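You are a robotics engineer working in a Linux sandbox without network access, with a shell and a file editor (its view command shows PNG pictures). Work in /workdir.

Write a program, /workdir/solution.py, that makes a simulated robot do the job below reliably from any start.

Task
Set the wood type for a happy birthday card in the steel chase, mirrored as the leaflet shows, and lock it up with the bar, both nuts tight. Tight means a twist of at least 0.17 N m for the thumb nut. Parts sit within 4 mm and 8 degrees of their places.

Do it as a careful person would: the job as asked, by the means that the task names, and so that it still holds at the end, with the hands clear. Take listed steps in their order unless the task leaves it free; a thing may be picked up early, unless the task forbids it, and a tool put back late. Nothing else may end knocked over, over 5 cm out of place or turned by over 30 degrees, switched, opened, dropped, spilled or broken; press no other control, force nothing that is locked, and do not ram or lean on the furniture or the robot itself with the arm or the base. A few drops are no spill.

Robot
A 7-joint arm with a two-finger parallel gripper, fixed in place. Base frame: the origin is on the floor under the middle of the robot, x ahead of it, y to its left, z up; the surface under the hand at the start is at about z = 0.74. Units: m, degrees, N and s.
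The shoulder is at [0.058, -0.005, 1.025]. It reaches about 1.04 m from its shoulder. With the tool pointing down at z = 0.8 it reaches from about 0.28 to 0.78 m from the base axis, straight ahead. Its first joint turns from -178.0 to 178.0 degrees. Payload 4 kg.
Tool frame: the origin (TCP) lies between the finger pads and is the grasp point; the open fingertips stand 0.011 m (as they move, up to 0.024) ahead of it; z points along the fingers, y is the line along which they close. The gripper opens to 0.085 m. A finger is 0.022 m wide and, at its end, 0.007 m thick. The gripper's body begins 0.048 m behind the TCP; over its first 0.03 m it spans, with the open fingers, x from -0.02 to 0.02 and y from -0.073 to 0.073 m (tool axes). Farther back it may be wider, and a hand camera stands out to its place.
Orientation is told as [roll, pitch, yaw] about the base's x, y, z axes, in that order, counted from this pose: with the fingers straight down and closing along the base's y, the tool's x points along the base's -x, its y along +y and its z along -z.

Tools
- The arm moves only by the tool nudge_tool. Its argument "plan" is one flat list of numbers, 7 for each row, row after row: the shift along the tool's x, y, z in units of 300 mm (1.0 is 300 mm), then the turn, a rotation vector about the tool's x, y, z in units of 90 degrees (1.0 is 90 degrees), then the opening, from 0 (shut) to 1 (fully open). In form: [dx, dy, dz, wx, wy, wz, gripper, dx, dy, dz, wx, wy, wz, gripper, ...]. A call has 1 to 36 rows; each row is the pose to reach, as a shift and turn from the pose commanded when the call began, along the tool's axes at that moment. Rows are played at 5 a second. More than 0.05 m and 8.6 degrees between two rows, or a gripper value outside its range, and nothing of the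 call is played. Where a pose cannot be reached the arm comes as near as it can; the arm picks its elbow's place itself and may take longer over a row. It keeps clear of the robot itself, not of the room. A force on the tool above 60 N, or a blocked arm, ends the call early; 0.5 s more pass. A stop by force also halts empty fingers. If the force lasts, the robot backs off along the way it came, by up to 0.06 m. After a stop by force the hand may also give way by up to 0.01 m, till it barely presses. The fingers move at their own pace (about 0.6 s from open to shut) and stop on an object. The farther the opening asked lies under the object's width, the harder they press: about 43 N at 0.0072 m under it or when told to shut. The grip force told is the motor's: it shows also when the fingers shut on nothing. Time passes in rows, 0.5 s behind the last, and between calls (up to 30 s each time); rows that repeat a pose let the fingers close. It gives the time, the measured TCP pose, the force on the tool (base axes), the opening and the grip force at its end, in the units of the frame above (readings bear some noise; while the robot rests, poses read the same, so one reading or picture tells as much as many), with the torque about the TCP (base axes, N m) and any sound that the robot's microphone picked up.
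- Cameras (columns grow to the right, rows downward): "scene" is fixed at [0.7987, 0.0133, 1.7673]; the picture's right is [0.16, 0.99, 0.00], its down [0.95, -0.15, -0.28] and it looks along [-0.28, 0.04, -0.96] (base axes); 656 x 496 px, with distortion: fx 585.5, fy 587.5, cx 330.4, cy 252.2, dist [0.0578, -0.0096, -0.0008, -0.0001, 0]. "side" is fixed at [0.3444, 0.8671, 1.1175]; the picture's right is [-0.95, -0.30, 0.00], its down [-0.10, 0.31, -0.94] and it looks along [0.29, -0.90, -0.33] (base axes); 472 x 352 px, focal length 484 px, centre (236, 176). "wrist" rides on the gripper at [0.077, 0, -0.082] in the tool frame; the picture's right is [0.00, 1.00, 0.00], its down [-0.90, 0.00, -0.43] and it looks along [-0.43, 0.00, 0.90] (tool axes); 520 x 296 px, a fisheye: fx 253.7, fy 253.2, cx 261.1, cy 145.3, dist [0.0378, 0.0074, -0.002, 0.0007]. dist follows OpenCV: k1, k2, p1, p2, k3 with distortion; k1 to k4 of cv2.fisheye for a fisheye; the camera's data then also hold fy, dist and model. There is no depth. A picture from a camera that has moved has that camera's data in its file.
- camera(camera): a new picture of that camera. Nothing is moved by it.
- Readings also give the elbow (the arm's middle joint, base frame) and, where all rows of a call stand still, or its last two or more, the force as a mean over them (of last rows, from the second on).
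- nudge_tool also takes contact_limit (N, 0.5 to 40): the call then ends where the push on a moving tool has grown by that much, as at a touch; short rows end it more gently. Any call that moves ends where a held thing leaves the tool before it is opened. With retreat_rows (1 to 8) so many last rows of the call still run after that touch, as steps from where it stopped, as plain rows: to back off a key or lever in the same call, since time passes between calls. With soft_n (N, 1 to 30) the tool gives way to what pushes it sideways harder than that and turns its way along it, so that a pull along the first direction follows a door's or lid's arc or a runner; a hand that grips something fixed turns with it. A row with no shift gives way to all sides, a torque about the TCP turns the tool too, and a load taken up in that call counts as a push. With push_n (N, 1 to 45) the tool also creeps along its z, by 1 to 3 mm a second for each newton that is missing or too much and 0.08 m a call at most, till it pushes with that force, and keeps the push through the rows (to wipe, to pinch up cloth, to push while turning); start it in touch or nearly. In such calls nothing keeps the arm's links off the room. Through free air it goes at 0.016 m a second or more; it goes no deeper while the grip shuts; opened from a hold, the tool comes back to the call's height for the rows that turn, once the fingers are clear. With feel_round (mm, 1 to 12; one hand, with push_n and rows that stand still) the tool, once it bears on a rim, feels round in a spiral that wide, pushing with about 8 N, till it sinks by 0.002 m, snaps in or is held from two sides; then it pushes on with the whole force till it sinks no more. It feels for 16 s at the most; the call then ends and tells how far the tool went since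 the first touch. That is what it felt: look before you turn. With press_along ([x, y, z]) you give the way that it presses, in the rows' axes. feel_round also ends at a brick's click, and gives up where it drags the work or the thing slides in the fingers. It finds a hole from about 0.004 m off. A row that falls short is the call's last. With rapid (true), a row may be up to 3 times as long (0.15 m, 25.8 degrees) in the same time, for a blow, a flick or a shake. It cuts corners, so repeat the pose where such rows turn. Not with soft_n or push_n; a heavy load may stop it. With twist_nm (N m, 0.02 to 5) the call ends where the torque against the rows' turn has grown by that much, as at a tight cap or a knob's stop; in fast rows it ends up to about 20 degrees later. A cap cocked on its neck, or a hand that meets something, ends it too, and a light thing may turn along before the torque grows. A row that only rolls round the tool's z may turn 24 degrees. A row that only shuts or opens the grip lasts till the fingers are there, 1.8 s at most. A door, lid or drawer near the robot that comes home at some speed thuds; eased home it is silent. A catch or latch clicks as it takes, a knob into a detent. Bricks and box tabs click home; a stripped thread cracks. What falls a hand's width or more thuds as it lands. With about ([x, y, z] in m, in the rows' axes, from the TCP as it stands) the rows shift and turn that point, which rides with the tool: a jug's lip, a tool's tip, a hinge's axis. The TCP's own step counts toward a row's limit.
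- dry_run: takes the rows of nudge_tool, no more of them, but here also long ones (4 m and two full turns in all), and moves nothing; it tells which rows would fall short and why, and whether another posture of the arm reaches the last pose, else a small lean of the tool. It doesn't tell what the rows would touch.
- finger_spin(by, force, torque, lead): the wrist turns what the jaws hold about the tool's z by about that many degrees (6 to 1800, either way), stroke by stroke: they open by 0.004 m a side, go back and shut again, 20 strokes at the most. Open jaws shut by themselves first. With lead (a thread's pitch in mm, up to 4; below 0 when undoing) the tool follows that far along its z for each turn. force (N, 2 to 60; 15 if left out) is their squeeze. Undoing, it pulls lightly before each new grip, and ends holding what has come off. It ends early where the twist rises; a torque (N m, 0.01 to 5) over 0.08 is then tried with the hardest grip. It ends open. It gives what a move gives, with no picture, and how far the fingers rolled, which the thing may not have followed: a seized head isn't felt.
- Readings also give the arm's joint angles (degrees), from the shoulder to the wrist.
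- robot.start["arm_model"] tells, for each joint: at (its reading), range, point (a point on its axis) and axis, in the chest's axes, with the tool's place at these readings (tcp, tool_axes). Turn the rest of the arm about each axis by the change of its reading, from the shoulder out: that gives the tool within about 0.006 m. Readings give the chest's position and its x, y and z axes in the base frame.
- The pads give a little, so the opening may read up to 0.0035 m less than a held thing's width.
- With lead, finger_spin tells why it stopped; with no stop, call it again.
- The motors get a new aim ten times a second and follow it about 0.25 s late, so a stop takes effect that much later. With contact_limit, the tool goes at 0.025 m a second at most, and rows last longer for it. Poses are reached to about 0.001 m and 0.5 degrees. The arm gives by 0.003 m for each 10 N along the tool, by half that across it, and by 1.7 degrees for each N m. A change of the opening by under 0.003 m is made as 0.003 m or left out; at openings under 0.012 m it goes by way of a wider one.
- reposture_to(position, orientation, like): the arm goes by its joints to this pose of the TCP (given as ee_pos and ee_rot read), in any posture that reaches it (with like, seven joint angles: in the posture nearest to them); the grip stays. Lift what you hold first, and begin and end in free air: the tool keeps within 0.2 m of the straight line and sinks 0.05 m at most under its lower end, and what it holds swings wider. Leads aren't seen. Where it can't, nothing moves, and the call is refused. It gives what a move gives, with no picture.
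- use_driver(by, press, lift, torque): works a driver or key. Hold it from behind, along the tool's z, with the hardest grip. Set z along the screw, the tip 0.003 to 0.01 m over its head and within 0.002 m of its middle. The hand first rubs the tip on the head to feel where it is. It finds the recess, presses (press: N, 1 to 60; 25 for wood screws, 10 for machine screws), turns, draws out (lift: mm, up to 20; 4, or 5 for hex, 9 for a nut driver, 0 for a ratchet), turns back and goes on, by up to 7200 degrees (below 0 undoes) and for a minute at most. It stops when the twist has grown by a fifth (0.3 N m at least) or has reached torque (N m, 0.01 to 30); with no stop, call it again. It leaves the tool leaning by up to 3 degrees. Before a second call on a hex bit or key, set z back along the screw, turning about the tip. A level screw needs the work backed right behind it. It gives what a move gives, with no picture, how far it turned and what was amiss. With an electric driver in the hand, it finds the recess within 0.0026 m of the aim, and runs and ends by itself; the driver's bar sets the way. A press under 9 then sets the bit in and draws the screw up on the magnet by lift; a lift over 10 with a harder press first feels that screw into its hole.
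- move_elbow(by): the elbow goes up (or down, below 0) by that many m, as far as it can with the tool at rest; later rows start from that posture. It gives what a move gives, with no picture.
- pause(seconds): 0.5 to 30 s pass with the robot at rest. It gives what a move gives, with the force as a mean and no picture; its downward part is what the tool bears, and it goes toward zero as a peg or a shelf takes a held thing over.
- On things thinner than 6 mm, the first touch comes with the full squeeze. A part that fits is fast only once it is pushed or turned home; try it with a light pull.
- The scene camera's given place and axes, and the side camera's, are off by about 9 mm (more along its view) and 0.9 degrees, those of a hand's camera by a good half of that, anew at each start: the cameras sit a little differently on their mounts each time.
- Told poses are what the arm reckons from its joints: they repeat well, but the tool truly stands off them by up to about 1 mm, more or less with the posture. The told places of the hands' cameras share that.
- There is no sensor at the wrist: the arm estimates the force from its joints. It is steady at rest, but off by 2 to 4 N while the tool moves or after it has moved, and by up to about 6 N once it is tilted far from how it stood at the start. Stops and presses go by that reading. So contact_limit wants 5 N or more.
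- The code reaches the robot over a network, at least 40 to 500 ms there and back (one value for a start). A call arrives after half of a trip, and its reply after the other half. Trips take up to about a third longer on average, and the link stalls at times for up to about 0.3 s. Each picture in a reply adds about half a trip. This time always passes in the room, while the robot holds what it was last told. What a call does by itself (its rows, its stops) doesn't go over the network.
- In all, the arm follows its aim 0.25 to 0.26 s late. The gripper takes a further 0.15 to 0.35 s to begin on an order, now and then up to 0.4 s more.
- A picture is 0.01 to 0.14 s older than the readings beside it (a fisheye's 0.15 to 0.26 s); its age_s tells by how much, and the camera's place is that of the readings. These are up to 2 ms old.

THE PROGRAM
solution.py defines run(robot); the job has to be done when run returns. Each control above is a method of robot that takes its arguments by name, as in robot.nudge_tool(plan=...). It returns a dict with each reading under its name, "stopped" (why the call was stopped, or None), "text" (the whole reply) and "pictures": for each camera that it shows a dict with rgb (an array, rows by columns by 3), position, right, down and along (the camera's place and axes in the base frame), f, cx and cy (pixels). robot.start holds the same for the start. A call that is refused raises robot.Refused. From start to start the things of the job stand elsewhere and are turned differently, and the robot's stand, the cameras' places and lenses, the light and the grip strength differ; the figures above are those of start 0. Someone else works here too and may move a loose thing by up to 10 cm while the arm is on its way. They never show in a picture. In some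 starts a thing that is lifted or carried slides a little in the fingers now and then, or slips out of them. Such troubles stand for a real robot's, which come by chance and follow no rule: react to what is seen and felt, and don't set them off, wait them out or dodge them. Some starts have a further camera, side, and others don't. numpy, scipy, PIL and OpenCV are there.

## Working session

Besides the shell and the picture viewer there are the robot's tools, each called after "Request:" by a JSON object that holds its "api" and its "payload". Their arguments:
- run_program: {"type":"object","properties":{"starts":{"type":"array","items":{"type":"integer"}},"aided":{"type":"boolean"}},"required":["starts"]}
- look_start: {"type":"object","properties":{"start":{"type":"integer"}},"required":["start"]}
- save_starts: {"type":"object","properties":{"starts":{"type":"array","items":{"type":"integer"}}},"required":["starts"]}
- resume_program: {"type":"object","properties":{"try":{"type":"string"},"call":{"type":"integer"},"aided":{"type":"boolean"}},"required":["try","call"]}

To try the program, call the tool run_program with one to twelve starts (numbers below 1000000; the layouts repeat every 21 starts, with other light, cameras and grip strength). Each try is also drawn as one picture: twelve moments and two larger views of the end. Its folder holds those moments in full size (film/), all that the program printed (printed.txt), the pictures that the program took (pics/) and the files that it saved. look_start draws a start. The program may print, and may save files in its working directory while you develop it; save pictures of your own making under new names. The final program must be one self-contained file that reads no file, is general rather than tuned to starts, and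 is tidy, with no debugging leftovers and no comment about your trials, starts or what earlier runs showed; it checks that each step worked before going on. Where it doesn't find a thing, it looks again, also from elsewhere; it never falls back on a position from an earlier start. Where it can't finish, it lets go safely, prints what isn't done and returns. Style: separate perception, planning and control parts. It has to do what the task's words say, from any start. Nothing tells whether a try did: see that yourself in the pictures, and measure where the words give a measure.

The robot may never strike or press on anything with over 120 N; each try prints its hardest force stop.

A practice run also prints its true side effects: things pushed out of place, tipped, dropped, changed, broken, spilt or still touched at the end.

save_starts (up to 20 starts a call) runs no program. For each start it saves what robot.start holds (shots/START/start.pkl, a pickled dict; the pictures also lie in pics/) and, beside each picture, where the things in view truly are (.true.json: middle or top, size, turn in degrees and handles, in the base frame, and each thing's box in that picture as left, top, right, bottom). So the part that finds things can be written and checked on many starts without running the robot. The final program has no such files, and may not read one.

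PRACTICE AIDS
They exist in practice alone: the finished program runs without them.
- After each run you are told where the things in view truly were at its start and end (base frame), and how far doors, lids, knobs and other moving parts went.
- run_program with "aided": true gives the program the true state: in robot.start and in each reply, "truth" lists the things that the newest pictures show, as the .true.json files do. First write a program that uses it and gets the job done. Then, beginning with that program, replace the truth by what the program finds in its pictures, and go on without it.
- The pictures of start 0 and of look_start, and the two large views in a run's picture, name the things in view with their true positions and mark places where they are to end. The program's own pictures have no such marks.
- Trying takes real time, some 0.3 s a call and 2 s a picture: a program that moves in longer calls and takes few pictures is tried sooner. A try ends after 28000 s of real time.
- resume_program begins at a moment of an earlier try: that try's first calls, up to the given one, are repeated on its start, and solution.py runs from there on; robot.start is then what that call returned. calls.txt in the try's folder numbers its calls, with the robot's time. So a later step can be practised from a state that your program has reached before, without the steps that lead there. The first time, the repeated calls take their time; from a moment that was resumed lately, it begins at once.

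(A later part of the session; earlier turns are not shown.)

```bash
cd /workdir && cat src/35_bench.py
```

```text
# =============================================================================
# Perception: what stands where
# =============================================================================

RESTING = (4, 4, 0.1, 0.1, 0.1, 10)
LEANING = (4, 4, 5, 6, 6, 10)
ON_STUD = (0.4, 0.4, 3, 1, 1, 0.1)
NARROW, WIDE = (3, 2, 1.5), (12, 8, 5, 3, 2, 1.5)
WAYS = np.array([(1, 0, 0), (-1, 0, 0), (0, 1, 0), (0, -1, 0)])
FIXTURES = (LEAFLET, CHASE, TRAY, BOARD)


def ranked(scored):
    """Pairs of a score and a thing, the highest score first."""
    return sorted(scored, key=lambda entry: -entry[0])


def best(scored):
    return ranked(scored)[0]


class Bench:
    """The things on the table, as they were last seen. Those in `fast` are held in the chase and move only with it."""

    def __init__(self, table=TABLE):
        self.table = table
        self.things, self.fast = [], []
        self.mat = np.zeros((0, 3))

    def all(self, *shapes):
        return [thing for thing in self.things if thing.shape in shapes]

    @property
    def chase(self):
        return self.all(CHASE)[0]

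    def extent(self):
        """The middle and half the size of the part of the table where the work lies."""
        places = np.array([thing.pose.p[:2] for thing in self.all(CHASE, TRAY, BOARD)])
        return (places.min(0) + places.max(0)) / 2, np.ptp(places, axis=0) / 2 + 0.17

    def beyond_work(self, points):
        """How far points lie outside the area that the chase, the trays, the board and the mat span."""
        corners = np.vstack([self.mat, *(t.pose.apply(t.shape.corners) for t in self.all(CHASE, TRAY, BOARD))])
        sides = ConvexHull(corners[:, :2]).equations
        return (points[:, :2] @ sides[:, :2].T + sides[:, 2]).max(1)

    def floor(self, places):
        """The height of the table, or of the trays, board, chase and bar on it, at these places."""
        heights = np.full(len(places), self.table)
        for thing in self.all(CHASE, TRAY, BOARD, BAR):
            q, (low, high) = thing.pose.local(places)[:, None, :2], thing.shape.broad.transpose(1, 0, 2)
            over = np.all((q > low[:, :2]) & (q < high[:, :2]), 2)
            heights = np.maximum(heights, np.where(over, thing.pose.p[2] + high[:, 2], 0).max(1))
        return heights

    def restings(self, guess):
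        """The ways in which a level thing about there would come to rest; on a step it leans, on the type it stays."""
        if guess.shape in FIXTURES:
            return [guess]
        if guess.foot > self.table + 0.02:
            points = guess.pose.apply(guess.shape.points)
            return [guess] * any(other.distance(points).min() < 5 * MM for other in near(guess, self.things))
        corners = guess.pose.apply(guess.shape.corners)
        top = np.r_[guess.middle[:2], corners[:, 2].max()]
        foot = np.unique(np.round(guess.pose.apply(guess.shape.points) - top, 4) * [1, 1, 0], axis=0)
        foot = np.vstack([foot, foot / 2])
        floors = [self.floor(top + shift + foot) for shift in [0, *(4 * MM * WAYS)]]
        leaning = [linprog(UP, -(foot + UP), -heights, bounds=[(-0.7, 0.7), (-0.7, 0.7), (None, None)]).x
                   if np.ptp(heights) else heights[0] * UP for heights in floors]
        planes = []
        for plane in [*leaning, floors[0].max() * UP]:
            if all(abs((foot + UP) @ (plane - other)).max() > 1.5 * MM for other in planes):
                planes.append(plane)
        things = []
        for a, b, height in planes:
            lean = unit(np.array([b, -a, 0])) * np.arctan(np.hypot(a, b))
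            origin = np.r_[top[:2], height + np.ptp(corners[:, 2])]
            things.append(Thing(guess.shape, Pose(origin, turn(lean)) @ guess.pose.shifted(-top)))
        return things

    def is_free(self, thing):
        """Whether no known thing takes up its room."""
        inner = thing.pose.apply(thing.shape.middle + 0.55 * (thing.shape.points[::3] - thing.shape.middle))
        return all(np.mean(other.distance(inner) < 0) < 0.15 for other in near(thing, self.things, 0))

    def settle(self, guesses, views, instead_of=None, spans=(5, 3, 2, 1.5)):
        """The best fit near some guesses, with its evidence: as it rests, unless the pictures plainly say otherwise."""
        scene = [thing for thing in self.things if thing is not instead_of]
        fits = [fit(guess, views, scene, LEANING if guess.slant > DEG and len(views) > 1 else RESTING, spans)
                for guess in guesses]
        score, thing = best((evidence(thing, views, scene) - 0.2 * thing.slant, thing) for thing in fits)
        if len(views) > 1 and score < 0.62 and thing.shape not in FIXTURES:
            free = fit(thing, views, scene, LEANING, spans)
            if evidence(free, views, scene) > score + 0.12:
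                return evidence(free, views, scene), free
        return score, thing

    def free_restings(self, guesses):
        return [thing for guess in guesses for thing in self.restings(guess) if self.is_free(thing)]

    def discover(self, shape, views, patch, count=1, floor=0.0):
        """Adds up to `count` things of a shape that show plainly about that high up, and returns the doubtful ones."""
        found = []
        for outline, guess in scan_outline(shape, 0, self.table + floor, views, patch, self.all(LEAFLET), count + 4):
            restings = self.free_restings(guess.relaid(shape, rest) for rest in shape.rests[:2]) if outline > 0.3 else []
            if restings:
                score, thing = self.settle(restings, views_of(guess, views))
                found.append((outline + score, thing))
        return self._adopt(found, count, sure=0.55 if shape in FIXTURES else 1.4, likely=0.95)

    def discover_type(self, views, patch, floor):
        """Adds the blocks whose inked faces show plainly, and returns the doubtful ones."""
        found = []
        for guesses in scan_glyphs(self.table + floor + Block.RELIEF * MM, views, patch, self.all(LEAFLET)):
            close = views_of(guesses[0], views)
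            if self.is_free(guesses[0]) and is_inked_wood(guesses[0], close):
                restings = [thing for guess in guesses for thing in self.restings(guess)]
                found.append(self.settle(restings, close, spans=(3, 2, 1.5)))
        return self._adopt(found, len(found), sure=0.7, likely=0.55)

    def suspects(self, shape, views, patch, floor):
        """The few places that look most like this block lying on a side."""
        found = []
        for side in (1, 3, 5):
            for score, guess in scan_outline(shape, side, self.table + floor, views, patch, self.all(LEAFLET), 30):
                restings = self.free_restings([guess]) if score > 0.45 else []
                if restings:
                    close = views_of(guess, views)
                    thing = self.settle(restings, close)[1]
                    found.append((score + support(thing, close, self.things), thing))
        places = []
        for score, thing in ranked(found):
            if score > 1.05 and all(np.linalg.norm(thing.middle - other.middle) > 0.02 for other in places):
                places.append(thing)
        return places[:3]

    def identify(self, suspect, shapes, views):
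        """Adds the part of one of these shapes that lies there on any side, if pictures from all round show one."""
        guesses = [suspect.relaid(shape, rest, k * 90 * DEG) for shape in shapes for rest in shape.rests for k in range(4)]
        restings = [thing for guess in guesses for thing in self.restings(guess)]
        self._adopt([self.settle(restings, views, spans=(4, 2.5, 1.5))], 1, sure=0.55)

    def discover_mat(self, views):
        """Notes places well within the open part of the cutting mat."""
        patch = Patch((0.6, 0), (0.3, 0.6), 0.005)
        green = patch.merge(views, self.table, self.all(LEAFLET), lambda colours: tint_of(colours, "mat")[..., None])
        inner = ndimage.distance_transform_edt(cv2.blur(green, (3, 3)) > 0.5) * patch.cell > 0.03
        places = patch.at(self.table)[::3, ::3][inner[::3, ::3]]
        self.mat = places[np.linalg.norm(places - self.chase.pose.p, axis=1) < 0.3]

    def follow_chase(self, views):
        """Refits the chase, and moves what lies in it along. False if it is not about where it was."""
        scene = near(self.chase, self.things)

        def fitted(pose, spans):
            seen = fit(Thing(CHASE, pose), views, scene, (3, 3, 0.1, 0.03, 0.03, 2), spans)
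            return support(seen, views, scene), seen

        score, seen = best([fitted(self.chase.pose, spans) for spans in (NARROW, WIDE)])
        score, seen = best([(score + 0.02, seen)] + [fitted(seen.pose @ Pose(3 * MM * way), NARROW) for way in WAYS])
        if score > 0.4:
            self.move_chase(seen.pose)
        return score > 0.4

    def move_chase(self, pose):
        for thing in filter(self.in_chase, self.things):
            thing.pose = pose @ self.chase.pose.inv() @ thing.pose
        self.chase.pose = pose

    def over_chase(self, place):
        return np.all(abs(self.chase.pose.local(place)[:2]) < CHASE.high[:2])

    def in_chase(self, thing):
        return thing.shape not in FIXTURES and self.over_chase(thing.middle)

    def confirm(self, thing, views):
        """Refits a known thing; False if the pictures do not show it about where it was."""
        views = views_of(thing, views)
        fits = [self.settle([thing], views, thing, spans) for spans in ((2, 1.5), (5, 3, 2, 1.5))]
        if max(score for score, _ in fits) < 0.7:
            shifts = np.vstack([3 * WAYS, 6 * WAYS[:2]]) * MM
            guesses = [Thing(thing.shape, thing.pose.shifted(turn(thing.heading * UP) @ shift)) for shift in shifts]
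            fits.append(self.settle(guesses, views, thing, (4, 2.5, 1.5)))
        score, seen = best(fits)
        if score > (0.55 if isinstance(thing.shape, Block) and thing.side == 0 else 0.45):
            thing.pose = seen.pose
            return True
        return False

    def reread(self, block, view):
        """Whether a close look bears out a block's letter and which way round it stands; corrects them if not."""
        turns = np.arange(0, 360, 45 if block.shape.name == "*" else 180) * DEG
        rivals = [Thing(shape, block.pose @ Pose.flat((0, 0, 0), angle)) for shape in BLOCKS.values()
                  if shape.width == block.shape.width for angle in turns[:len(turns) // (1 + shape.reversible)]]
        score, rival = self.settle(rivals, [view], block, (2, 1.5))
        if score < evidence(block, [view], self.things) + 0.05:
            return True
        block.shape, block.pose = rival.shape, rival.pose
        return False

    def gauge(self, nut, seat, view):
        """Refits a nut on a stud; False if it is not seen there."""
        fits = [fit(Thing(NUT, seat.shifted(z * MM * UP)), [view], [], ON_STUD, NARROW) for z in (0, 2, 4, 6)]
        score, seen = best((support(thing, [view], []), thing) for thing in fits)
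        nut.pose = seen.pose
        return score > 0.45

    def review(self, views, centre, radius):
        """Refits the parts about a place, and drops those that should be in plain sight there and are not."""
        for thing in [t for t in self.things if t.shape not in FIXTURES and t not in self.fast]:
            if np.linalg.norm((thing.middle - centre)[:2]) < radius + thing.shape.radius:
                clear = [view for view in views_of(thing, views) if in_plain_sight(thing, view, self.things)]
                if clear and not self.confirm(thing, clear):
                    self.things.remove(thing)

    def _adopt(self, found, count, sure, likely=np.inf):
        """Adds the best of the scored things, as far as they are sure; returns those that are only likely."""
        most = len(self.things) + count
        for score, thing in ranked(found):
            if score > sure and len(self.things) < most and self.is_free(thing):
                self.things.append(thing)
        return [thing for score, thing in ranked(found) if likely < score <= sure]


def views_of(thing, views, count=4):
    """The few views that show the thing best."""
    points = thing.pose.apply(thing.shape.points[::4])
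    sights = [view.eye.p - thing.middle for view in views]
    worth = np.array([view.shows(points).mean() * sight[2] / (sight @ sight) for view, sight in zip(views, sights)])
    return [views[i] for i in np.argsort(-worth)[:count] if worth[i] >= 0.3 * worth.max()]


def evidence(thing, views, scene):
    """How well the pictures bear the thing out: 0.6 to 0.9 where it is there. A face that looks sideways is dim."""
    edges = support(thing, views, scene)
    face = likeness(thing, views, scene) if isinstance(thing.shape, Block) else None
    if face is None:
        return edges
    return (edges + 2 * face) / 3 if thing.side == 0 else edges + 0.15 * (face - 0.3)


def in_plain_sight(thing, view, scene):
    points = thing.edges_toward(view.eye.p)[0]
    return unit(view.eye.p - thing.middle)[2] > 0.65 and view.shows(points, near(thing, scene)).mean() > 0.6


def is_inked_wood(block, views):
    """Whether there is wood about the block's face, and no wood's colour where its ink should be."""
    window, pattern = glyph_pattern(block.shape, 0.0, MM)
    colours = np.mean([view.sample(view.project(face_points(block))) for view in views], 0)
    inked = pattern[window > 0] < 0.7 * pattern.min()
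    return (tint_of(colours[pattern[window > 0] > 0], "wood").mean() > 0.3
            and bareness(colours[inked]).mean() < 0.8 * bareness(colours[~inked]).mean())


def find_in_hand(load, view):
    """The load as the picture shows it in the hand, where it may have slid; None if it is not seen."""
    fits = []
    for slid, swung, spans in [(0, 0, (3, 2, 1.5)), (0, 0, (7, 4, 2.5, 1.5)), (3, 0, (4, 2.5, 1.5)), (6, 0, (4, 2.5, 1.5)),
                               (0, 10, (7, 4, 2.5, 1.5)), (0, -10, (7, 4, 2.5, 1.5))]:
        guess = Thing(load.shape, view.hand @ load.pose.moved(np.array([0, 0, slid * MM, 0, swung * DEG, 0])))
        seen = fit(guess, [view], [], (0.7, 0.7, 0.7, 0.5, 1, 1), spans, view.hand.R)
        thing = Thing(load.shape, view.hand.inv() @ seen.pose)
        moved, swing = np.linalg.norm(thing.middle - load.middle) / MM, abs(load.pose.step_to(thing.pose)[4]) / DEG
        shown = max(evidence(seen, [view], []), support(seen, [view], []) - 0.2)
        fits.append((shown - 0.025 * moved - 0.008 * swing, thing))
    score, thing = best(fits)
    return thing if score > 0.3 else None
```

```bash
cd /workdir && cat src/60_job.py
```

```text
# =============================================================================
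# Control: looking
# =============================================================================

WHOLE_TABLE = Patch((0.6, 0), (0.42, 0.75), 4 * MM)
TRIANGLE = [(-0.03, -0.06), (0.04, 0), (-0.03, 0.06)]
SQUARE = [(-0.06, -0.06), (0.05, -0.06), (0.05, 0.06), (-0.06, 0.06)]
LINE = [(0, -0.12), (0, 0), (0, 0.12)]
LOW, ON_BOARD, ON_TYPE = 3 * MM, 10 * MM, 29 * MM


class Scout:
    """Takes the camera round and keeps the bench up to date."""

    def __init__(self, arm, bench, slots):
        self.arm, self.bench = arm, bench
        self.stock = Counter([slot.shape for slot in slots] + [BLOCKS[name] for name in SPARE_TYPE])

    def travel(self, goal, rest=2):
        arm = self.arm
        legs = route(arm.aim, arm.joint, goal, max(arm.opening, arm.asked), arm.load, self.bench)
        if legs is None:
            raise Trouble("there is no clear way")
        stopped = arm.move(*legs or [goal], rest=rest)
        if stopped:
            raise Trouble(stopped)
        if not arm.load:
            arm.lift_elbow()

    def look_from(self, poses):
        self.arm.asked = MAX_OPENING
        views = []
        for pose in poses:
            self.travel(pose)
            views.append(self.arm.look())
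        return views

    def look_at(self, place, offsets=TRIANGLE, distance=0.22):
        place = np.r_[place[:2], self.bench.table + 0.015]
        return self.look_from(poses_over(place, offsets, distance, self.bench, yaw_and_lean(self.arm.aim)[0]))

    def missing(self):
        return self.stock - Counter(thing.shape for thing in self.bench.things)

    def get_bearings(self):
        """Finds everything afresh. Only what was set in the chase is looked for where it was."""
        arm, bench = self.arm, self.bench
        first_time = not bench.all(CHASE)
        found, far = self.find_chase()
        chase = (found if first_time else bench).chase
        bench.things = [chase, *found.all(LEAFLET), *filter(bench.in_chase, bench.things)]
        bench.move_chase(found.chase.pose)
        bench.discover_mat(far)
        close = self.look_from(poses_around(chase.pose.p, bench))
        bench.move_chase(fit(chase, far + close, bench.things, (9, 9, 3, 0.3, 0.3, 5), WIDE,
                             camera=arm.camera if first_time else None).pose)
        bench.table = chase.pose.p[2]
        bench.review(close, chase.pose.p, CHASE.radius)
        for shape, count in [(TRAY, 2), (BOARD, 1)]:
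            bench.discover(shape, far, WHOLE_TABLE, count)
        for thing in sorted(bench.all(TRAY, BOARD), key=lambda thing: thing.pose.p[1]):
            close += self.look_from(poses_over(thing.pose.p, LINE if thing.shape is BOARD else SQUARE, 0.25, bench))
            bench.confirm(thing, close)
        self.take_stock(close, *bench.extent())

    def find_chase(self):
        """Looks over the whole table, from other places if need be. Returns a bench with the chase, and the views."""
        for swing in (0, 10, -10):
            self.arm.straighten(overview_poses(swing)[0])
            views = self.look_from(overview_poses(swing))
            self.arm.camera.gain = balance(views)
            found = Bench(self.bench.table)
            found.things.append(find_leaflet(views, found.table))
            found.discover(CHASE, views, WHOLE_TABLE)
            if found.all(CHASE):
                return found, views
        raise Lost("the chase is not to be seen")

    def take_stock(self, views, centre, half):
        """Adds whichever missing parts the pictures show about a place, also where they have fallen on the type."""
        bench, patch = self.bench, Patch(centre[:2], half, 1.3 * MM)
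        for floor in (LOW, ON_TYPE):
            doubtful = []
            for shape in (BAR, SPACER):
                if self.missing()[shape]:
                    wider = Patch(centre[:2], half + shape.radius, 3 * MM)
                    doubtful += bench.discover(shape, views, wider, floor=max(floor, ON_BOARD))
            if self.missing()[NUT]:
                doubtful += bench.discover(NUT, views, patch, self.missing()[NUT], floor)
            if floor == LOW or self.missing_type():
                doubtful += bench.discover_type(views, patch, floor)
            for suspect in doubtful:
                if self.missing()[suspect.shape]:
                    self.examine(suspect, views)
            for shape in {shape.width: shape for shape in self.missing_type()}.values():
                for suspect in bench.suspects(shape, views, patch, floor):
                    self.examine(suspect, views)

    def examine(self, suspect, views):
        """Looks from all round at what may be a missing part."""
        shapes = self.missing_type() if isinstance(suspect.shape, Block) else [suspect.shape]
        if shapes and self.bench.is_free(suspect):
            around = self.look_from(poses_beside(suspect, self.bench))
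            self.bench.identify(suspect, shapes, around or views_of(suspect, views))

    def missing_type(self):
        return [shape for shape in self.missing() if isinstance(shape, Block)]

    def look_again(self, place):
        """Brings what is known about one place up to date."""
        views = self.look_at(place)
        if views:
            if self.bench.over_chase(place) and not self.bench.follow_chase(views):
                raise Lost("the chase has moved")
            self.bench.review(views, place, 0.13)
            self.take_stock(views, place, 0.2)

    def search(self, shape, origin):
        """Looks at all the table near the work, from a place outward, until one more part of that shape is known."""
        (centre, half), known = self.bench.extent(), len(self.bench.all(shape))
        places = Patch(centre, half - 0.12, 0.18).at(self.bench.table).reshape(-1, 3)
        places = places[self.bench.beyond_work(places) < 0.15]
        for place in [origin, *sorted(places, key=lambda place: np.linalg.norm(place - origin))]:
            self.look_again(place)
            if len(self.bench.all(shape)) > known:
                return
        raise Lost("it is not to be found")

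    def inspect(self):
        """Looks at the whole forme, so that what is out of place there is known to be."""
        bench = self.bench
        views = self.look_at(bench.chase.pose.p, LINE)
        if not views or not bench.follow_chase(views):
            raise Lost("the chase has moved")
        known = len(bench.things)
        bench.review(views, bench.chase.pose.p, CHASE.radius)
        if len(bench.things) < known:
            self.look_again(bench.chase.pose.p)


# =============================================================================
# Control: handling one part
# =============================================================================

NUT_WIDTH, NUT_OPEN, STROKE = 0.024, 0.030, 260 * DEG
MOST_STROKES = 18
TIGHT, TIMES_FELT = 0.195, 3


class Setter:
    """Picks parts up, puts them down, sets them in the chase and tightens the nuts."""

    def __init__(self, arm, bench, scout):
        self.arm, self.bench, self.scout = arm, bench, scout

    def pick(self, part, grasp):
        arm, bench = self.arm, self.bench
        arm.asked = grasp.open
        self.scout.travel(hover(part.pose @ grasp.hand, grasp.open, None, bench))
        view = arm.look()
        if not bench.confirm(part, [view]):
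            bench.things.remove(part)
            raise Trouble("it is not where it was")
        if isinstance(part.shape, Block) and part.side == 0 and not bench.reread(part, view):
            raise Trouble("it is not what it seemed")
        hand = part.pose @ grasp.hand
        if arm.move(hand.shifted(0.015 * UP), hand, pace=0.005, contact_limit=8):
            raise Trouble("the hand met something")
        arm.grip(0)
        if not arm.grips(grasp.width):
            arm.grip(grasp.open)
            raise Trouble("the grip missed")
        held = arm.pose.inv() @ part.pose
        arm.load = Thing(part.shape, held.shifted([0, -held.apply(part.shape.middle)[1], 0]))
        bench.things.remove(part)
        if arm.move(arm.aim.shifted(0.02 * UP), pace=0.005, contact_limit=20):
            raise Trouble("it did not come up")

    def carry(self, grasp, goal):
        """Takes the load over a goal and sees how it sits in the hand by now. Returns the picture."""
        arm = self.arm
        self.scout.travel(hover(goal @ arm.load.pose.inv(), arm.opening, arm.load, self.bench))
        view = arm.look()
        held = find_in_hand(arm.load, view) if arm.grips(grasp.width) else None
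        if held is None:
            raise Trouble("it is no longer held as it was")
        arm.load, grasp.hand = held, held.pose.inv()
        if not serves(grasp, Thing(held.shape, goal), self.bench, -2.5 * MM):
            raise Trouble("it has slid too far in the fingers")
        view.riders.append(Thing(held.shape, arm.pose @ held.pose))
        return view

    def release(self, part, grasp, pose):
        """Lets go of the load, which comes to rest at that pose, and lifts the hand off it."""
        arm = self.arm
        arm.grip(max(grasp.open, arm.opening + 5 * MM))
        arm.load, part.pose = None, pose
        self.bench.things.append(part)
        arm.move(hover(arm.aim, grasp.open, None, self.bench), pace=0.015, rest=2)

    def put_down(self, part, grasp, goal):
        """Lowers the load, from over the goal, until it touches down."""
        arm = self.arm
        hand = goal @ arm.load.pose.inv()
        arm.move(hand.shifted(0.02 * UP), hand.shifted(-MM * UP), pace=0.003, contact_limit=6)
        self.release(part, grasp, goal)

    def shift(self, part, grasp, goal):
        """Moves a part to another place outside the chase."""
        self.pick(part, grasp)
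        self.carry(grasp, goal)
        self.put_down(part, grasp, goal)
        if not self.bench.confirm(part, [self.arm.look()]):
            self.bench.things.remove(part)
            raise Trouble("it did not stay as it was put down")

    def park(self, part, grasp):
        """Gets rid of a load that cannot be taken to its goal."""
        arm = self.arm
        arm.grip(0)
        if arm.opening > 5 * MM:
            goal = plan_parking(part, grasp, self.bench)
            self.scout.travel(hover(goal @ arm.load.pose.inv(), arm.opening, arm.load, self.bench))
            self.put_down(part, grasp, goal)
        arm.load = None

    def set_in(self, part, grasp, goal, slot):
        """Takes a part to its slot. Where it does not go down, it is lifted, looked at and tried again."""
        arm, bench = self.arm, self.bench
        way_round = Pose(R=turn(round((bench.chase.pose.inv() @ goal).yaw / DEG) * DEG * UP))
        self.pick(part, grasp)
        for dx, dy in [(0, 0), (0, 0), (1.2, 0), (0, -1.2), (-1.2, 0), (0, 1.2)]:
            if not bench.follow_chase([self.carry(grasp, goal)]):
                raise Lost("the chase has moved")
            place = bench.chase.pose @ slot.pose

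            def hand_at(x, y, z):
                return place @ Pose(np.array([x + dx, y + dy, z]) * MM) @ way_round @ arm.load.pose.inv()

            def too_high():
                if not arm.grips(grasp.width):
                    raise Trouble("it left the fingers")
                return (place.local((arm.pose @ arm.load.pose).p)[2] - slot.let_go) / MM

            (self.slide_into_row if slot.row else self.lower_onto_pins)(slot, hand_at)
            if slot.shape is NUT and too_high() > 1.8:
                arm.feel_way_down()
            beside_stud = slot.shape is NUT and too_high() < -1.1
            if too_high() < 1.8 and not beside_stud:
                break
        else:
            raise Trouble("it does not go down")
        self.release(part, grasp, place.shifted(slot.let_go * UP * (slot.shape is NUT)) @ way_round)
        view = arm.look()
        bench.follow_chase([view])
        if not bench.confirm(part, [view]):
            bench.things.remove(part)
        if part not in bench.things or not is_in_place(part, slot, bench.chase):
            raise Trouble("it does not sit in its place")

    def slide_into_row(self, slot, hand_at):
        """Down beside its place, over to the spacer, down along it, and up against the row; then it eases off."""
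        arm, depth = self.arm, slot.let_go / MM
        beside, along, against = (ROW_GAP, 1.5 * slot.row), 2.0 if slot.first else 1.0, -0.4 * slot.row
        if (arm.move(hand_at(*beside, 27), pace=0.01)
                or arm.move(hand_at(*beside, 12.8), pace=0.004, contact_limit=8)
                or arm.move(hand_at(along, against, 12.8), hand_at(along, against, depth), pace=0.002, contact_limit=10)):
            return
        arm.move(hand_at(-0.6, against, depth), hand_at(-0.6, against, depth), hand_at(0.6, 0.3 * slot.row, depth),
                 pace=0.002, contact_limit=14)

    def lower_onto_pins(self, slot, hand_at):
        """Straight down. The bar first comes in from the front, and so pushes the type up to the spacer."""
        arm = self.arm
        way = [(-6.5, 28), (-6.5, 18.4), (0.7, 18.4), (0, 18.4)] if slot.shape is BAR else [(0, 13)]
        if not arm.move(*(hand_at(0, y, z) for y, z in way), pace=0.004, rest=1, contact_limit=10):
            arm.move(hand_at(0, 0, -0.5), pace=0.002, contact_limit=6 if slot.shape is NUT else 8)

    def tighten(self, nut, slot):
        """Turns a nut down its stud, stroke by stroke, until the arm feels the twist that is asked for."""
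        arm, bench = self.arm, self.bench

        def ready():
            seat = (bench.chase.pose @ slot.pose).p
            tips = max(nut.pose.p[2] + 2 * MM, seat[2] + 5 * MM)
            return hand_pose([*seat[:2], tips + fingertip(NUT_WIDTH)], bearing(seat) + np.pi + STROKE / 2)

        arm.asked = NUT_OPEN
        self.scout.travel(hover(ready(), NUT_OPEN, None, bench))
        felt = 0
        for stroke in range(MOST_STROKES):
            view = arm.look()
            bench.follow_chase([view])
            seat = bench.chase.pose @ slot.pose
            if not bench.gauge(nut, seat, view):
                raise Trouble("it is not seen on its stud")
            if arm.move(ready(), pace=0.005, contact_limit=8):
                raise Trouble("the hand met something")
            if seat.local(nut.pose.p)[2] > (1.2 if stroke < 10 else 2.5) * MM:
                self.take_nut()
                arm.roll(STROKE, 14 * DEG, MM)
                turned = STROKE
            else:
                felt, turned = self.feel_for_twist(felt)
            arm.grip(NUT_OPEN)
            if felt >= TIMES_FELT:
                arm.rise(bench.table + CARRY_HEIGHT)
                return
            arm.roll(-turned, 20 * DEG)
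        raise Trouble("it does not get tight")

    def take_nut(self):
        self.arm.grip(0)
        if not self.arm.grips(NUT_WIDTH):
            self.arm.grip(NUT_OPEN)
            raise Trouble("the grip missed")

    def feel_for_twist(self, felt, steps=32):
        """One slow stroke, which counts on how often the nut has stood the twist; tells that and how far it went.

        The arm's reading drifts as it moves, so a twist is measured by how much it drops when the fingers open.
        """
        arm = self.arm
        idle = arm.twist
        self.take_nut()
        for step in range(1, steps + 1):
            arm.roll(STROKE / steps, 10 * DEG, 0.7 * MM / steps)
            held = arm.twist
            if held - idle > 0.15:
                arm.grip(NUT_OPEN)
                idle = arm.twist
                felt += held - idle > TIGHT
                if felt >= TIMES_FELT:
                    break
                self.take_nut()
        return felt, STROKE * step / steps


# =============================================================================
# Control: the job
# =============================================================================

MOST_STEPS, MOST_SETBACKS = 150, 7


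class Job:
    """Fills the slots in their order, and looks again whenever a step has not worked."""

    def __init__(self, robot):
        self.arm, self.bench, self.slots = Arm(robot), Bench(), forme()
        self.scout = Scout(self.arm, self.bench, self.slots)
        self.setter = Setter(self.arm, self.bench, self.scout)
        self.tight, self.in_hand = set(), None

    def occupant(self, slot):
        return next((t for t in self.bench.all(slot.shape) if is_in_place(t, slot, self.bench.chase)), None)

    def to_do(self):
        if not self.bench.all(CHASE):
            return self.slots
        return [slot for slot in self.slots if not self.occupant(slot) or slot.shape is NUT and slot not in self.tight]

    def fill(self, slot):
        """Brings a slot one move nearer to being done."""
        bench, setter = self.bench, self.setter
        earlier = self.slots[:self.slots.index(slot)]
        done = [self.occupant(other) for other in earlier]
        bench.fast = done if slot.shape is NUT else done[:1]
        if self.occupant(slot):
            setter.tighten(self.occupant(slot), slot)
            return self.tight.add(slot)
        for other, thing in zip(earlier, done):
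            if slot.row and other.row == slot.row:
                thing.pose = bench.chase.pose @ other.pose  # where this block is about to push it
        movable = [thing for thing in bench.things if thing.shape not in FIXTURES and thing not in bench.fast]
        seated = [self.occupant(other) for other in self.slots]
        blocking = [thing for thing in movable if bench.in_chase(thing) and thing not in seated]
        blocking += in_the_way(slot, [thing for thing in movable if thing not in done + blocking], bench)
        parts = [thing for thing in blocking if thing.shape is slot.shape][:1]
        for thing in blocking:
            if thing not in parts:
                return self.make_room([thing, *neighbours(thing, movable, bench)])
        parts = parts or [thing for thing in bench.all(slot.shape) if thing not in seated]
        if not parts:
            return self.scout.search(slot.shape, self.arm.pose.p)
        for part in parts:
            plan = plan_setting(part, slot, bench)
            if plan:
                return self.handle(setter.set_in, part, plan, slot)
        for part in parts:
            plan = plan_staging(part, slot, bench)
            if plan:
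                return self.handle(setter.shift, part, plan)
        return self.make_room(blocking + neighbours(parts[0], movable, bench))

    def make_room(self, things):
        """Takes the first of these things that can be gripped out of the way."""
        for thing in things:
            plan = plan_resting(thing, thing.side, self.bench)
            if plan:
                return self.handle(self.setter.shift, thing, plan)
        raise Trouble("the hand has no room")

    def handle(self, action, part, plan, *more):
        self.in_hand = part, plan[0]
        action(part, *plan, *more)

    def empty_hand(self):
        if self.arm.load:
            self.setter.park(*self.in_hand)
        self.arm.rise(self.bench.table + CARRY_HEIGHT)

    def recover(self, afresh):
        place = self.arm.pose.p
        self.empty_hand()
        if afresh or not self.bench.all(CHASE):
            self.scout.get_bearings()
        else:
            self.scout.look_again(place)

    def work(self):
        """Returns why the job was given up, or None once it is done."""
        setbacks, inspected, due = Counter(), False, self.scout.get_bearings
        for _ in range(MOST_STEPS):
            slot = next(iter(self.to_do()), None)
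            try:
                if due:
                    due()
                    due = None
                elif self.slots[-1] in self.tight:
                    self.bench.fast = []
                    self.scout.inspect()
                    return "it does not look right" if self.to_do() else None
                elif slot.shape in (BAR, NUT) and not self.occupant(slot) and not inspected:
                    self.scout.inspect()
                    inspected = True
                else:
                    inspected = False
                    self.fill(slot)
            except Exception as trouble:  # whatever went wrong, the hand is emptied and the work looked at again
                setbacks[slot] += 1
                if setbacks[slot] > MOST_SETBACKS:
                    return str(trouble)
                afresh = type(trouble) is not Trouble or due == self.scout.get_bearings or setbacks[slot] % 3 == 0
                due = functools.partial(self.recover, afresh)
        return "it takes too many moves"

    def stand_back(self):
        """Leaves the hand empty, open and well above the work."""
        try:
            self.empty_hand()
        except Trouble:
            self.arm.move(self.arm.aim.shifted(-0.3 * UP), pace=0.004, contact_limit=6)
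            self.arm.grip(self.arm.opening + 0.01)
            self.arm.load = None
        self.arm.rise(self.bench.table + 0.12)
        self.arm.grip(MAX_OPENING)


def run(robot):
    job = Job(robot)
    reason = job.work()
    job.stand_back()
    if reason:
        print(f"Stopped ({reason}). Not done: {', '.join(slot.name for slot in job.to_do())}.")
    else:
        print("The type is set and locked up, and both nuts are tight.")
```

```bash
cd /workdir && cat src/15_hand.py src/20_view.py src/30_find.py
```

```text
# =============================================================================
# The hand and the arm
# =============================================================================

MAX_OPENING = 0.085
CAMERA_IN_HAND = Pose([0.077, 0, -0.08165], turn([0, -25.48 * DEG, 0]) @ turn(90 * DEG * UP))


def fingertip(opening):
    """How far the fingertips stand ahead of the TCP."""
    return np.sqrt(0.0567 ** 2 - (opening / 2 - 0.0055) ** 2) - 0.032


def finger_boxes(opening):
    """Pads, their backing and the links of both fingers, in mm."""
    gap, tip = opening / 2 / MM, fingertip(opening) / MM
    one = [box(11, (gap, gap + 7), (tip - 38, tip)),
           box(11, (gap + 7, gap + 13), (tip - 38, tip - 8)),
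           box(14, (gap + 2, gap + 22), (tip - 50, tip - 28)),
           box(20, (max(gap - 14, 0), gap + 31), (-60, tip - 44))]
    return one + [np.sort(corners * [1, -1, 1], 0) for corners in one]


PALM_BOXES = [box(20, 73, (-78, -48)), box(38, 64, (-145, -78))]
WRIST_BOXES = [box((38, 100), 22, (-125, -70)), box(55, 55, (-350, -145))]


# =============================================================================
# Perception: the hand's camera
# =============================================================================

class Camera:
    """What all pictures share: how the camera truly sits on its mount, and its colour balance."""

    def __init__(self):
        self.mount = Pose()
        self.gain = np.ones(3, np.float32)


class View:
    """One picture of the hand's fisheye camera, with the things that ride on the hand."""

    def __init__(self, picture, hand, camera, riders=()):
        self.camera, self.riders, self.hand = camera, list(riders), hand
        self.rgb = picture["rgb"].astype(np.float32)
        self.focal = np.array([picture["f"], picture["fy"]])
        self.centre = np.array([picture["cx"], picture["cy"]])
        self.bend = np.r_[picture["dist"][::-1], 1]
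        u, _, vt = np.linalg.svd(np.stack([picture[axis] for axis in ("right", "down", "along")], 1))
        self.told = Pose(hand.p + u @ vt @ CAMERA_IN_HAND.R.T @ CAMERA_IN_HAND.p, u @ vt)

    @property
    def eye(self):
        return self.told @ self.camera.mount

    def project(self, points):
        q = self.eye.local(points)
        off_axis = np.hypot(q[..., 0], q[..., 1]) + 1e-12
        angle = np.minimum(np.arctan2(off_axis, q[..., 2]), 1.6)
        return q[..., :2] * (angle * np.polyval(self.bend, angle ** 2) / off_axis)[..., None] * self.focal + self.centre

    def sample(self, pixels):
        """Balanced colours at an array of pixel places."""
        grid = pixels.reshape(len(pixels), -1, 2).astype(np.float32)
        colours = cv2.remap(self.rgb, grid, None, cv2.INTER_CUBIC, borderMode=cv2.BORDER_REPLICATE)
        return colours.reshape(*pixels.shape[:-1], 3) * self.camera.gain

    def shows(self, points, things=()):
        """Which points are in the picture, and hidden neither by the hand nor by the things."""
        pixels = self.project(points)
        seen = np.all((pixels > 4) & (pixels < np.array(self.rgb.shape[1::-1]) - 5), 1)
        for thing in [*self.riders, *things]:
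            seen[seen] = ~thing.hides(points[seen], self.eye.p)
        return seen

    def find_edges(self, points, tangents, span):
        """The strongest edge within `span` pixels across each edge point: normal, offset, contrast."""
        pixels = self.project(points)
        along = unit(self.project(points + 0.1 * MM * tangents) - pixels)
        across = along[:, ::-1] * [-1, 1]
        steps = np.arange(-span - 1, span + 1.01, 0.5)
        strips = self.sample(pixels[:, None, None] + np.array([-1, 0, 1])[:, None, None] * along[:, None, None]
                             + steps[:, None] * across[:, None, None])
        slope = np.linalg.norm((strips[:, :, 2:] - strips[:, :, :-2]).mean(1), axis=2)
        skew = np.linalg.norm(strips[:, 2, 2:-2] - strips[:, 0, 2:-2], axis=2) / 2
        before, here, after, steps = slope[:, :-2], slope[:, 1:-1], slope[:, 2:], steps[2:-2]
        contrast = np.where((here >= before) & (here >= after), np.maximum(here - skew, 0), 0)
        best = np.arange(len(points)), np.argmax(np.sqrt(contrast) * (1 - 0.5 * (steps / span) ** 2), 1)
        curve = np.minimum(before[best] - 2 * here[best] + after[best], -1e-6)
        return across, steps[best[1]] + np.clip((before[best] - after[best]) / (4 * curve), -0.5, 0.5), contrast[best]


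# =============================================================================
# Perception: fitting a shape's edges to pictures
# =============================================================================

def near(thing, things, margin=0.03):
    return [other for other in things if other is not thing
            and np.linalg.norm(other.middle - thing.middle) < other.shape.radius + thing.shape.radius + margin]


def match_edges(thing, view, scene, span):
    """For the thing's visible edge points: where they are, the offset of the picture's edge in pixels,
    how that offset changes as the point moves, and how clear the edge is (0 to 1)."""
    points, tangents = thing.edges_toward(view.eye.p)
    seen = view.shows(points, scene)
    points, tangents = points[seen], tangents[seen]
    if not len(points):
        return points, np.zeros(0), points, np.zeros(0)
    across, offset, contrast = view.find_edges(points, tangents, span)
    pixels = view.project(points + np.r_[np.zeros((1, 3)), 0.1 * MM * np.eye(3)][:, None])
    gradient = ((pixels[1:] - pixels[0]) * across).sum(2).T / (0.1 * MM)
    return points, offset, gradient, contrast ** 2 / (contrast ** 2 + 10 ** 2)


def robust_solve(J, offset, weight, stiffness, drift, scale):
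    """The step that best explains the offsets, outliers aside, against a spring back along `drift`."""
    step = np.zeros(J.shape[1])
    for width in scale * np.array([4, 3, 2, 1.5, 1, 1, 1]):
        w = weight / (1 + ((offset - J @ step) / width) ** 2) / 0.7 ** 2
        step = np.linalg.solve((J.T * w) @ J + stiffness, (J.T * w) @ offset - stiffness @ drift)
    return step


def fit(thing, views, scene, spread, spans=(5, 3, 2, 1.5), axes=np.eye(3), camera=None):
    """The thing moved so that its edges lie on those in the pictures.

    `spread` tells how far it may be from where it is given: shifts (mm) and turns (degrees) along `axes`.
    Each picture may be off by a little. With `camera`, its seat on the mount is fitted too.
    """
    scene, start = near(thing, scene), thing.pose
    frame, units = np.kron(np.eye(2), axes), np.repeat([MM, DEG], 3)
    stiffness = np.eye(12 + 3 * len(views)) / (0.15 * MM) ** 2
    stiffness[:6, :6] = frame @ np.diag((units * spread) ** -2) @ frame.T
    stiffness[6:12, 6:12] = np.diag((units * np.repeat([5, 1], 3)) ** -2)
    for span in spans:
        rows = []
        for i, view in enumerate(views):
            points, offset, gradient, clarity = match_edges(thing, view, scene, span)
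            J = np.zeros((len(points), len(stiffness)))
            J[:, :6] = np.c_[gradient, np.cross(points - thing.pose.p, gradient)]
            J[:, 12 + 3 * i:15 + 3 * i] = gradient
            if camera:
                J[:, 6:12] = -np.c_[gradient @ view.told.R, np.cross(points - view.eye.p, gradient) @ view.told.R]
            rows.append((J, offset, clarity))
        drift = np.r_[start.step_to(thing.pose), np.zeros(len(stiffness) - 6)]
        step = robust_solve(*map(np.concatenate, zip(*rows)), stiffness, drift, max(0.35, span / 5))
        thing = Thing(thing.shape, thing.pose.moved(step[:6]))
        if camera:
            camera.mount = camera.mount.moved(step[6:12])
    return thing


def support(thing, views, scene):
    """The share of the thing's visible edges that the pictures bear out; low if little of it is in sight."""
    matches = [match_edges(thing, view, near(thing, scene), 2) for view in views]
    hits = np.concatenate([clarity * np.exp(-(offset / 1.2) ** 4) for _, offset, _, clarity in matches])
    return hits.sum() / max(len(hits), 0.1 * len(thing.shape.points))


# =============================================================================
# Perception: searching pictures for things
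# =============================================================================

TABLE_COLOUR = np.array([180, 110, 62], np.float32)


def balance(views):
    """The colour gains that give the table top its usual colour."""
    colours = np.vstack([view.rgb[:170:3, ::3].reshape(-1, 3) for view in views]).astype(np.float32)
    brown = (colours[:, 0] > 1.25 * colours[:, 1]) & (colours[:, 0] > 40)
    return TABLE_COLOUR / np.median(colours[brown], 0)


def ramp(x, zero, one):
    return np.clip((x - zero) / (one - zero), 0, 1)


def warmth(colours):
    return (colours[..., 0] - colours[..., 2]) / (colours[..., 0] + 20)


def tint_of(colours, name):
    """How much each colour is that of a material, 0 to 1."""
    r, g, b = np.moveaxis(colours, -1, 0)
    warm, yellow = warmth(colours), (2 * g - r - b) / (r + g + 20)
    if name == "grey":
        return ramp(warm, 0.36, 0.24) * ramp(abs(yellow - 0.02), 0.14, 0.08)
    if name == "paper":
        return tint_of(colours, "grey") * ramp(g, 100, 140)
    if name == "wood":
        return ramp(warm, 0.1, 0.25) * ramp(yellow, -0.05, -0.01)
    if name == "brass":
        return np.maximum(ramp(warm, 0.5, 0.62) * ramp(yellow, -0.03, 0.02), ramp(g, 190, 230))
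    if name == "red":
        return ramp(yellow, -0.13, -0.2)
    return ramp(warm, 0.3, 0.15) * ramp(yellow, 0.12, 0.2)


class Patch:
    """A grid over a part of the table; its columns run along x, its rows along y."""

    def __init__(self, centre, half, cell):
        counts = np.ceil(np.broadcast_to(half, 2) / cell)
        self.cell = cell
        self.places = np.stack(np.meshgrid(*(c + cell * np.arange(-n, n + 1) for c, n in zip(centre, counts))), -1)

    def at(self, level):
        return np.dstack([self.places, np.full(self.places.shape[:2], level)])

    def rectify(self, view, level, scene):
        """The picture laid on this level, and a weight: 0 out of sight, most where seen from straight above."""
        points = self.at(level)
        coarse = points[::3, ::3]
        seen = view.shows(coarse.reshape(-1, 3), scene).reshape(coarse.shape[:2])
        seen = ndimage.minimum_filter(seen, 3).repeat(3, 0).repeat(3, 1)[:points.shape[0], :points.shape[1]]
        return view.sample(view.project(points)), seen * unit(view.eye.p - points)[..., 2] ** 8

    def merge(self, views, level, scene, features):
        """The weighted mean, over all views, of maps made from their colours."""
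        total, weights = 0, 1e-3
        for view in views:
            colours, weight = self.rectify(view, level, scene)
            total, weights = total + features(colours) * weight[..., None], weights + weight
        return (total / weights[..., None]).astype(np.float32)

    def outlines(self, views, level, tint, scene):
        """Maps of the edges' directions (cosine and sine of twice their angle) and of a tint."""
        def features(colours):
            dy, dx = np.gradient(colours, axis=(0, 1))
            edge = ((dx + 1j * dy) ** 2).sum(2)
            edge /= abs(edge) + 12 ** 2
            return np.dstack([edge.real, edge.imag, tint_of(colours, tint)])

        return cv2.GaussianBlur(self.merge(views, level, scene, features), None, 0.7)

    def peaks(self, score, count, apart):
        """Indices of the highest cells that lie that far apart."""
        tops = np.argwhere(score >= ndimage.maximum_filter(score, int(2 * apart / self.cell) | 1))
        return [tuple(top) for top in tops[np.argsort(-score[tuple(tops.T)])[:count]]]


def correlate(image, kernel):
    half = len(kernel) // 2
    return cv2.matchTemplate(cv2.copyMakeBorder(image, *[half] * 4, cv2.BORDER_CONSTANT), kernel, cv2.TM_CCORR)


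@functools.lru_cache(2000)
def stencil(shape, side, yaw, cell):
    """What a shape that rests on that side looks like on the maps of Patch.outlines."""
    thing = Thing(shape, Pose.flat((0, 0, 0), yaw) @ shape.rests[side])
    points, tangents = thing.pose.apply(shape.points), shape.tangents @ thing.pose.R.T
    level = (abs(points[:, 2] - shape.levels[side]) < 9 * MM) & (abs(tangents[:, 2]) < 0.5)
    points, tangents = points[level], tangents[level]
    grid = Patch((0, 0), np.linalg.norm(points[:, :2], axis=1).max() + 6 * cell, cell).at(4 * MM)
    kernel = np.zeros(grid.shape, np.float32)
    columns, rows = np.round(points[:, :2] / cell).astype(int).T + len(kernel) // 2
    direction = -(tangents[:, 0] + 1j * tangents[:, 1]) ** 2
    np.add.at(kernel, (rows, columns), np.c_[direction.real, direction.imag, 0 * rows] / len(points))
    inside = (thing.distance(grid.reshape(-1, 3)) < 0).reshape(grid.shape[:2])
    around = ndimage.binary_dilation(inside, iterations=5) & ~ndimage.binary_dilation(inside)
    kernel[..., 2] = 0.5 * (inside / inside.sum() - around / around.sum())
    return kernel


def scan_outline(shape, side, floor, views, patch, scene, count):
    """Likely places, as (score, thing), of a shape that rests on that side and that floor."""
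    maps = patch.outlines(views, floor + shape.levels[side], shape.tint, scene)
    yaws = np.arange(0, 2 * np.pi / shape.symmetry, 2 * patch.cell / shape.radius)
    score, yaw = best_of((correlate(maps, stencil(shape, side, yaw, patch.cell)), yaw) for yaw in yaws)
    return [(score[top], Thing(shape, Pose.flat([*patch.places[top], floor], yaw[top]) @ shape.rests[side]))
            for top in patch.peaks(score, count, shape.radius / 3)]


def best_of(scored):
    """Cell by cell, the highest of several maps, and the label that came with it."""
    best, labels = -np.inf, 0
    for score, label in scored:
        best, labels = np.maximum(best, score), np.where(score > best, label, labels)
    return best, labels


def find_leaflet(views, table):
    """The leaflet, placed so that the pictures show most paper on its face and least just around it."""
    scales, middle = np.array([0.5, 0.85, 0.97, 1.03, 1.15]), LEAFLET.points.mean(0)
    probes = middle + scales[:, None, None] * (LEAFLET.points[::6] - middle)
    papers = [cv2.blur(tint_of(view.rgb * view.camera.gain, "paper"), (5, 5)) - 0.4 for view in views]

    def pose_at(x, y, yaw):
        return Pose.flat((x, y, table), yaw) @ LEAFLET.rests[0]

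    def best_near(starts, step, reach):
        offsets = np.array(list(itertools.product(range(-reach, reach + 1), repeat=3))) * [step, step, step * 8]
        places = (starts[:, None] + offsets).reshape(-1, 3)
        poses = [pose_at(*place) for place in places]
        points, scores = np.array([pose.apply(probes) for pose in poses]), 0
        for view, paper in zip(views, papers):
            grid = view.project(points).reshape(len(places), -1, 2).astype(np.float32)
            rings = cv2.remap(paper, grid, None, cv2.INTER_LINEAR).reshape(points.shape[:3]).sum(2)
            scores += (rings @ np.sign(1 - scales)) * [pose.local(view.eye.p)[2] > 0 for pose in poses]
        return places[np.argsort(-scores)[:12]]

    places = best_near(best_near(best_near(np.array([[0.65, 0, 0]]), 0.04, 10), 0.012, 2), 0.004, 2)
    leaflet = Thing(LEAFLET, pose_at(*places[0]))
    return fit(leaflet, views_of(leaflet, views), [], (10, 10, 1, 0.5, 0.5, 3), (12, 8, 5, 3, 2))


def bareness(colours):
    """High on bare wood and on the mat, and low on the inked faces, also where they shine."""
    r, g, b = np.moveaxis(colours, -1, 0)
    return 1.3 * r - b + 2.5 * np.maximum(g - r, 0)


@functools.lru_cache(2000)
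def glyph_pattern(block, yaw, cell):
    """The block's top as a window, and in it bare wood against ink, with mean 0 and length 1."""
    half, fine = int(0.024 / cell), 5
    size = (2 * half + 1) * fine

    def painted(outlines):
        corners = [(outline @ turn(-yaw * UP)[:2, :2] * MM / cell * fine + (size - 1) / 2) * 16 for outline in outlines]
        image = cv2.fillPoly(np.zeros((size, size), np.float32), [c.round().astype(np.int32) for c in corners], 1, shift=4)
        return cv2.resize(image, (2 * half + 1,) * 2, interpolation=cv2.INTER_AREA)

    x, y = block.width / 2 + 0.7, block.LENGTH / 2 + 0.7
    window = (painted([mirrored((x, y), (x, -y))]) > 0.5).astype(np.float32)
    ink = cv2.GaussianBlur(painted(block.outlines), None, 0.8 * MM / cell)
    pattern = window * (ink[window > 0].mean() - ink)
    return window, pattern / np.linalg.norm(pattern)


def scan_glyphs(level, views, patch, scene):
    """For each place where an inked face may lie at that level, the likeliest few blocks."""
    maps = patch.merge(views, level, scene, lambda colours: bareness(colours)[..., None] - 150)[..., 0]

    @functools.lru_cache(40)
    def contrast(width, step):
        window, _ = glyph_pattern(next(b for b in BLOCKS.values() if b.width == width), step * 10 * DEG, patch.cell)
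        variance = correlate(maps ** 2, window) - correlate(maps, window) ** 2 / window.sum()
        return np.sqrt(np.maximum(variance, 0) + 12 ** 2 * window.sum())

    found = [(block, *best_of((correlate(maps, glyph_pattern(block, step * 10 * DEG, patch.cell)[1])
                               / contrast(block.width, step % 18), step * 10 * DEG)
                              for step in range(18 if block.reversible else 36))) for block in BLOCKS.values()]
    score = np.max([scores for _, scores, _ in found], 0)
    places = []
    for row, column in patch.peaks(score, 60, 0.008):
        if score[row, column] < 0.42:
            break
        around = np.s_[max(row - 5, 0):row + 6, max(column - 5, 0):column + 6]
        guesses = []
        for block, scores, yaws in sorted(found, key=lambda entry: -entry[1][around].max())[:4]:
            top = np.unravel_index(scores[around].argmax(), scores[around].shape)
            guesses.append(Thing(block, Pose.flat([*patch.places[around][top], level - Block.RELIEF * MM], yaws[around][top])))
        places.append(guesses + [Thing(daisy.shape, daisy.pose @ Pose.flat((0, 0, 0), petals * 45 * DEG))
                                 for daisy in guesses if daisy.shape.name == "*" for petals in (1, 2, 3)])
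    return places


def face_points(block):
    window, _ = glyph_pattern(block.shape, 0.0, MM)
    return block.pose.apply(Patch((0, 0), (len(window) // 2 - 0.5) * MM, MM).at(Block.RELIEF * MM)[window > 0])


def likeness(thing, views, scene):
    """How well the pictures show the block's inked face where it should be; None if they do not see it."""
    window, pattern = glyph_pattern(thing.shape, 0.0, MM)
    face = face_points(thing)
    scores, weights = [], []
    for view in views:
        facing = unit(view.eye.p - thing.middle) @ thing.pose.R[:, 2]
        seen = view.shows(face, near(thing, scene))
        if facing > 0.3 and seen.mean() > 0.75:
            colours, expected = view.sample(view.project(face[seen])), pattern[window > 0][seen]
            expected = (expected - expected.mean()) / expected.std()
            bare = bareness(colours), 100 * warmth(colours)  # the second holds where shining ink is in shadow
            scores.append(max(np.mean(expected * shade) / np.hypot(shade.std(), floor) for shade, floor in zip(bare, (8, 4))))
            weights.append(bare[0].std() * (facing / np.linalg.norm(view.eye.p - thing.middle)) ** 3)
    return np.average(scores, weights=weights) if scores else None
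```

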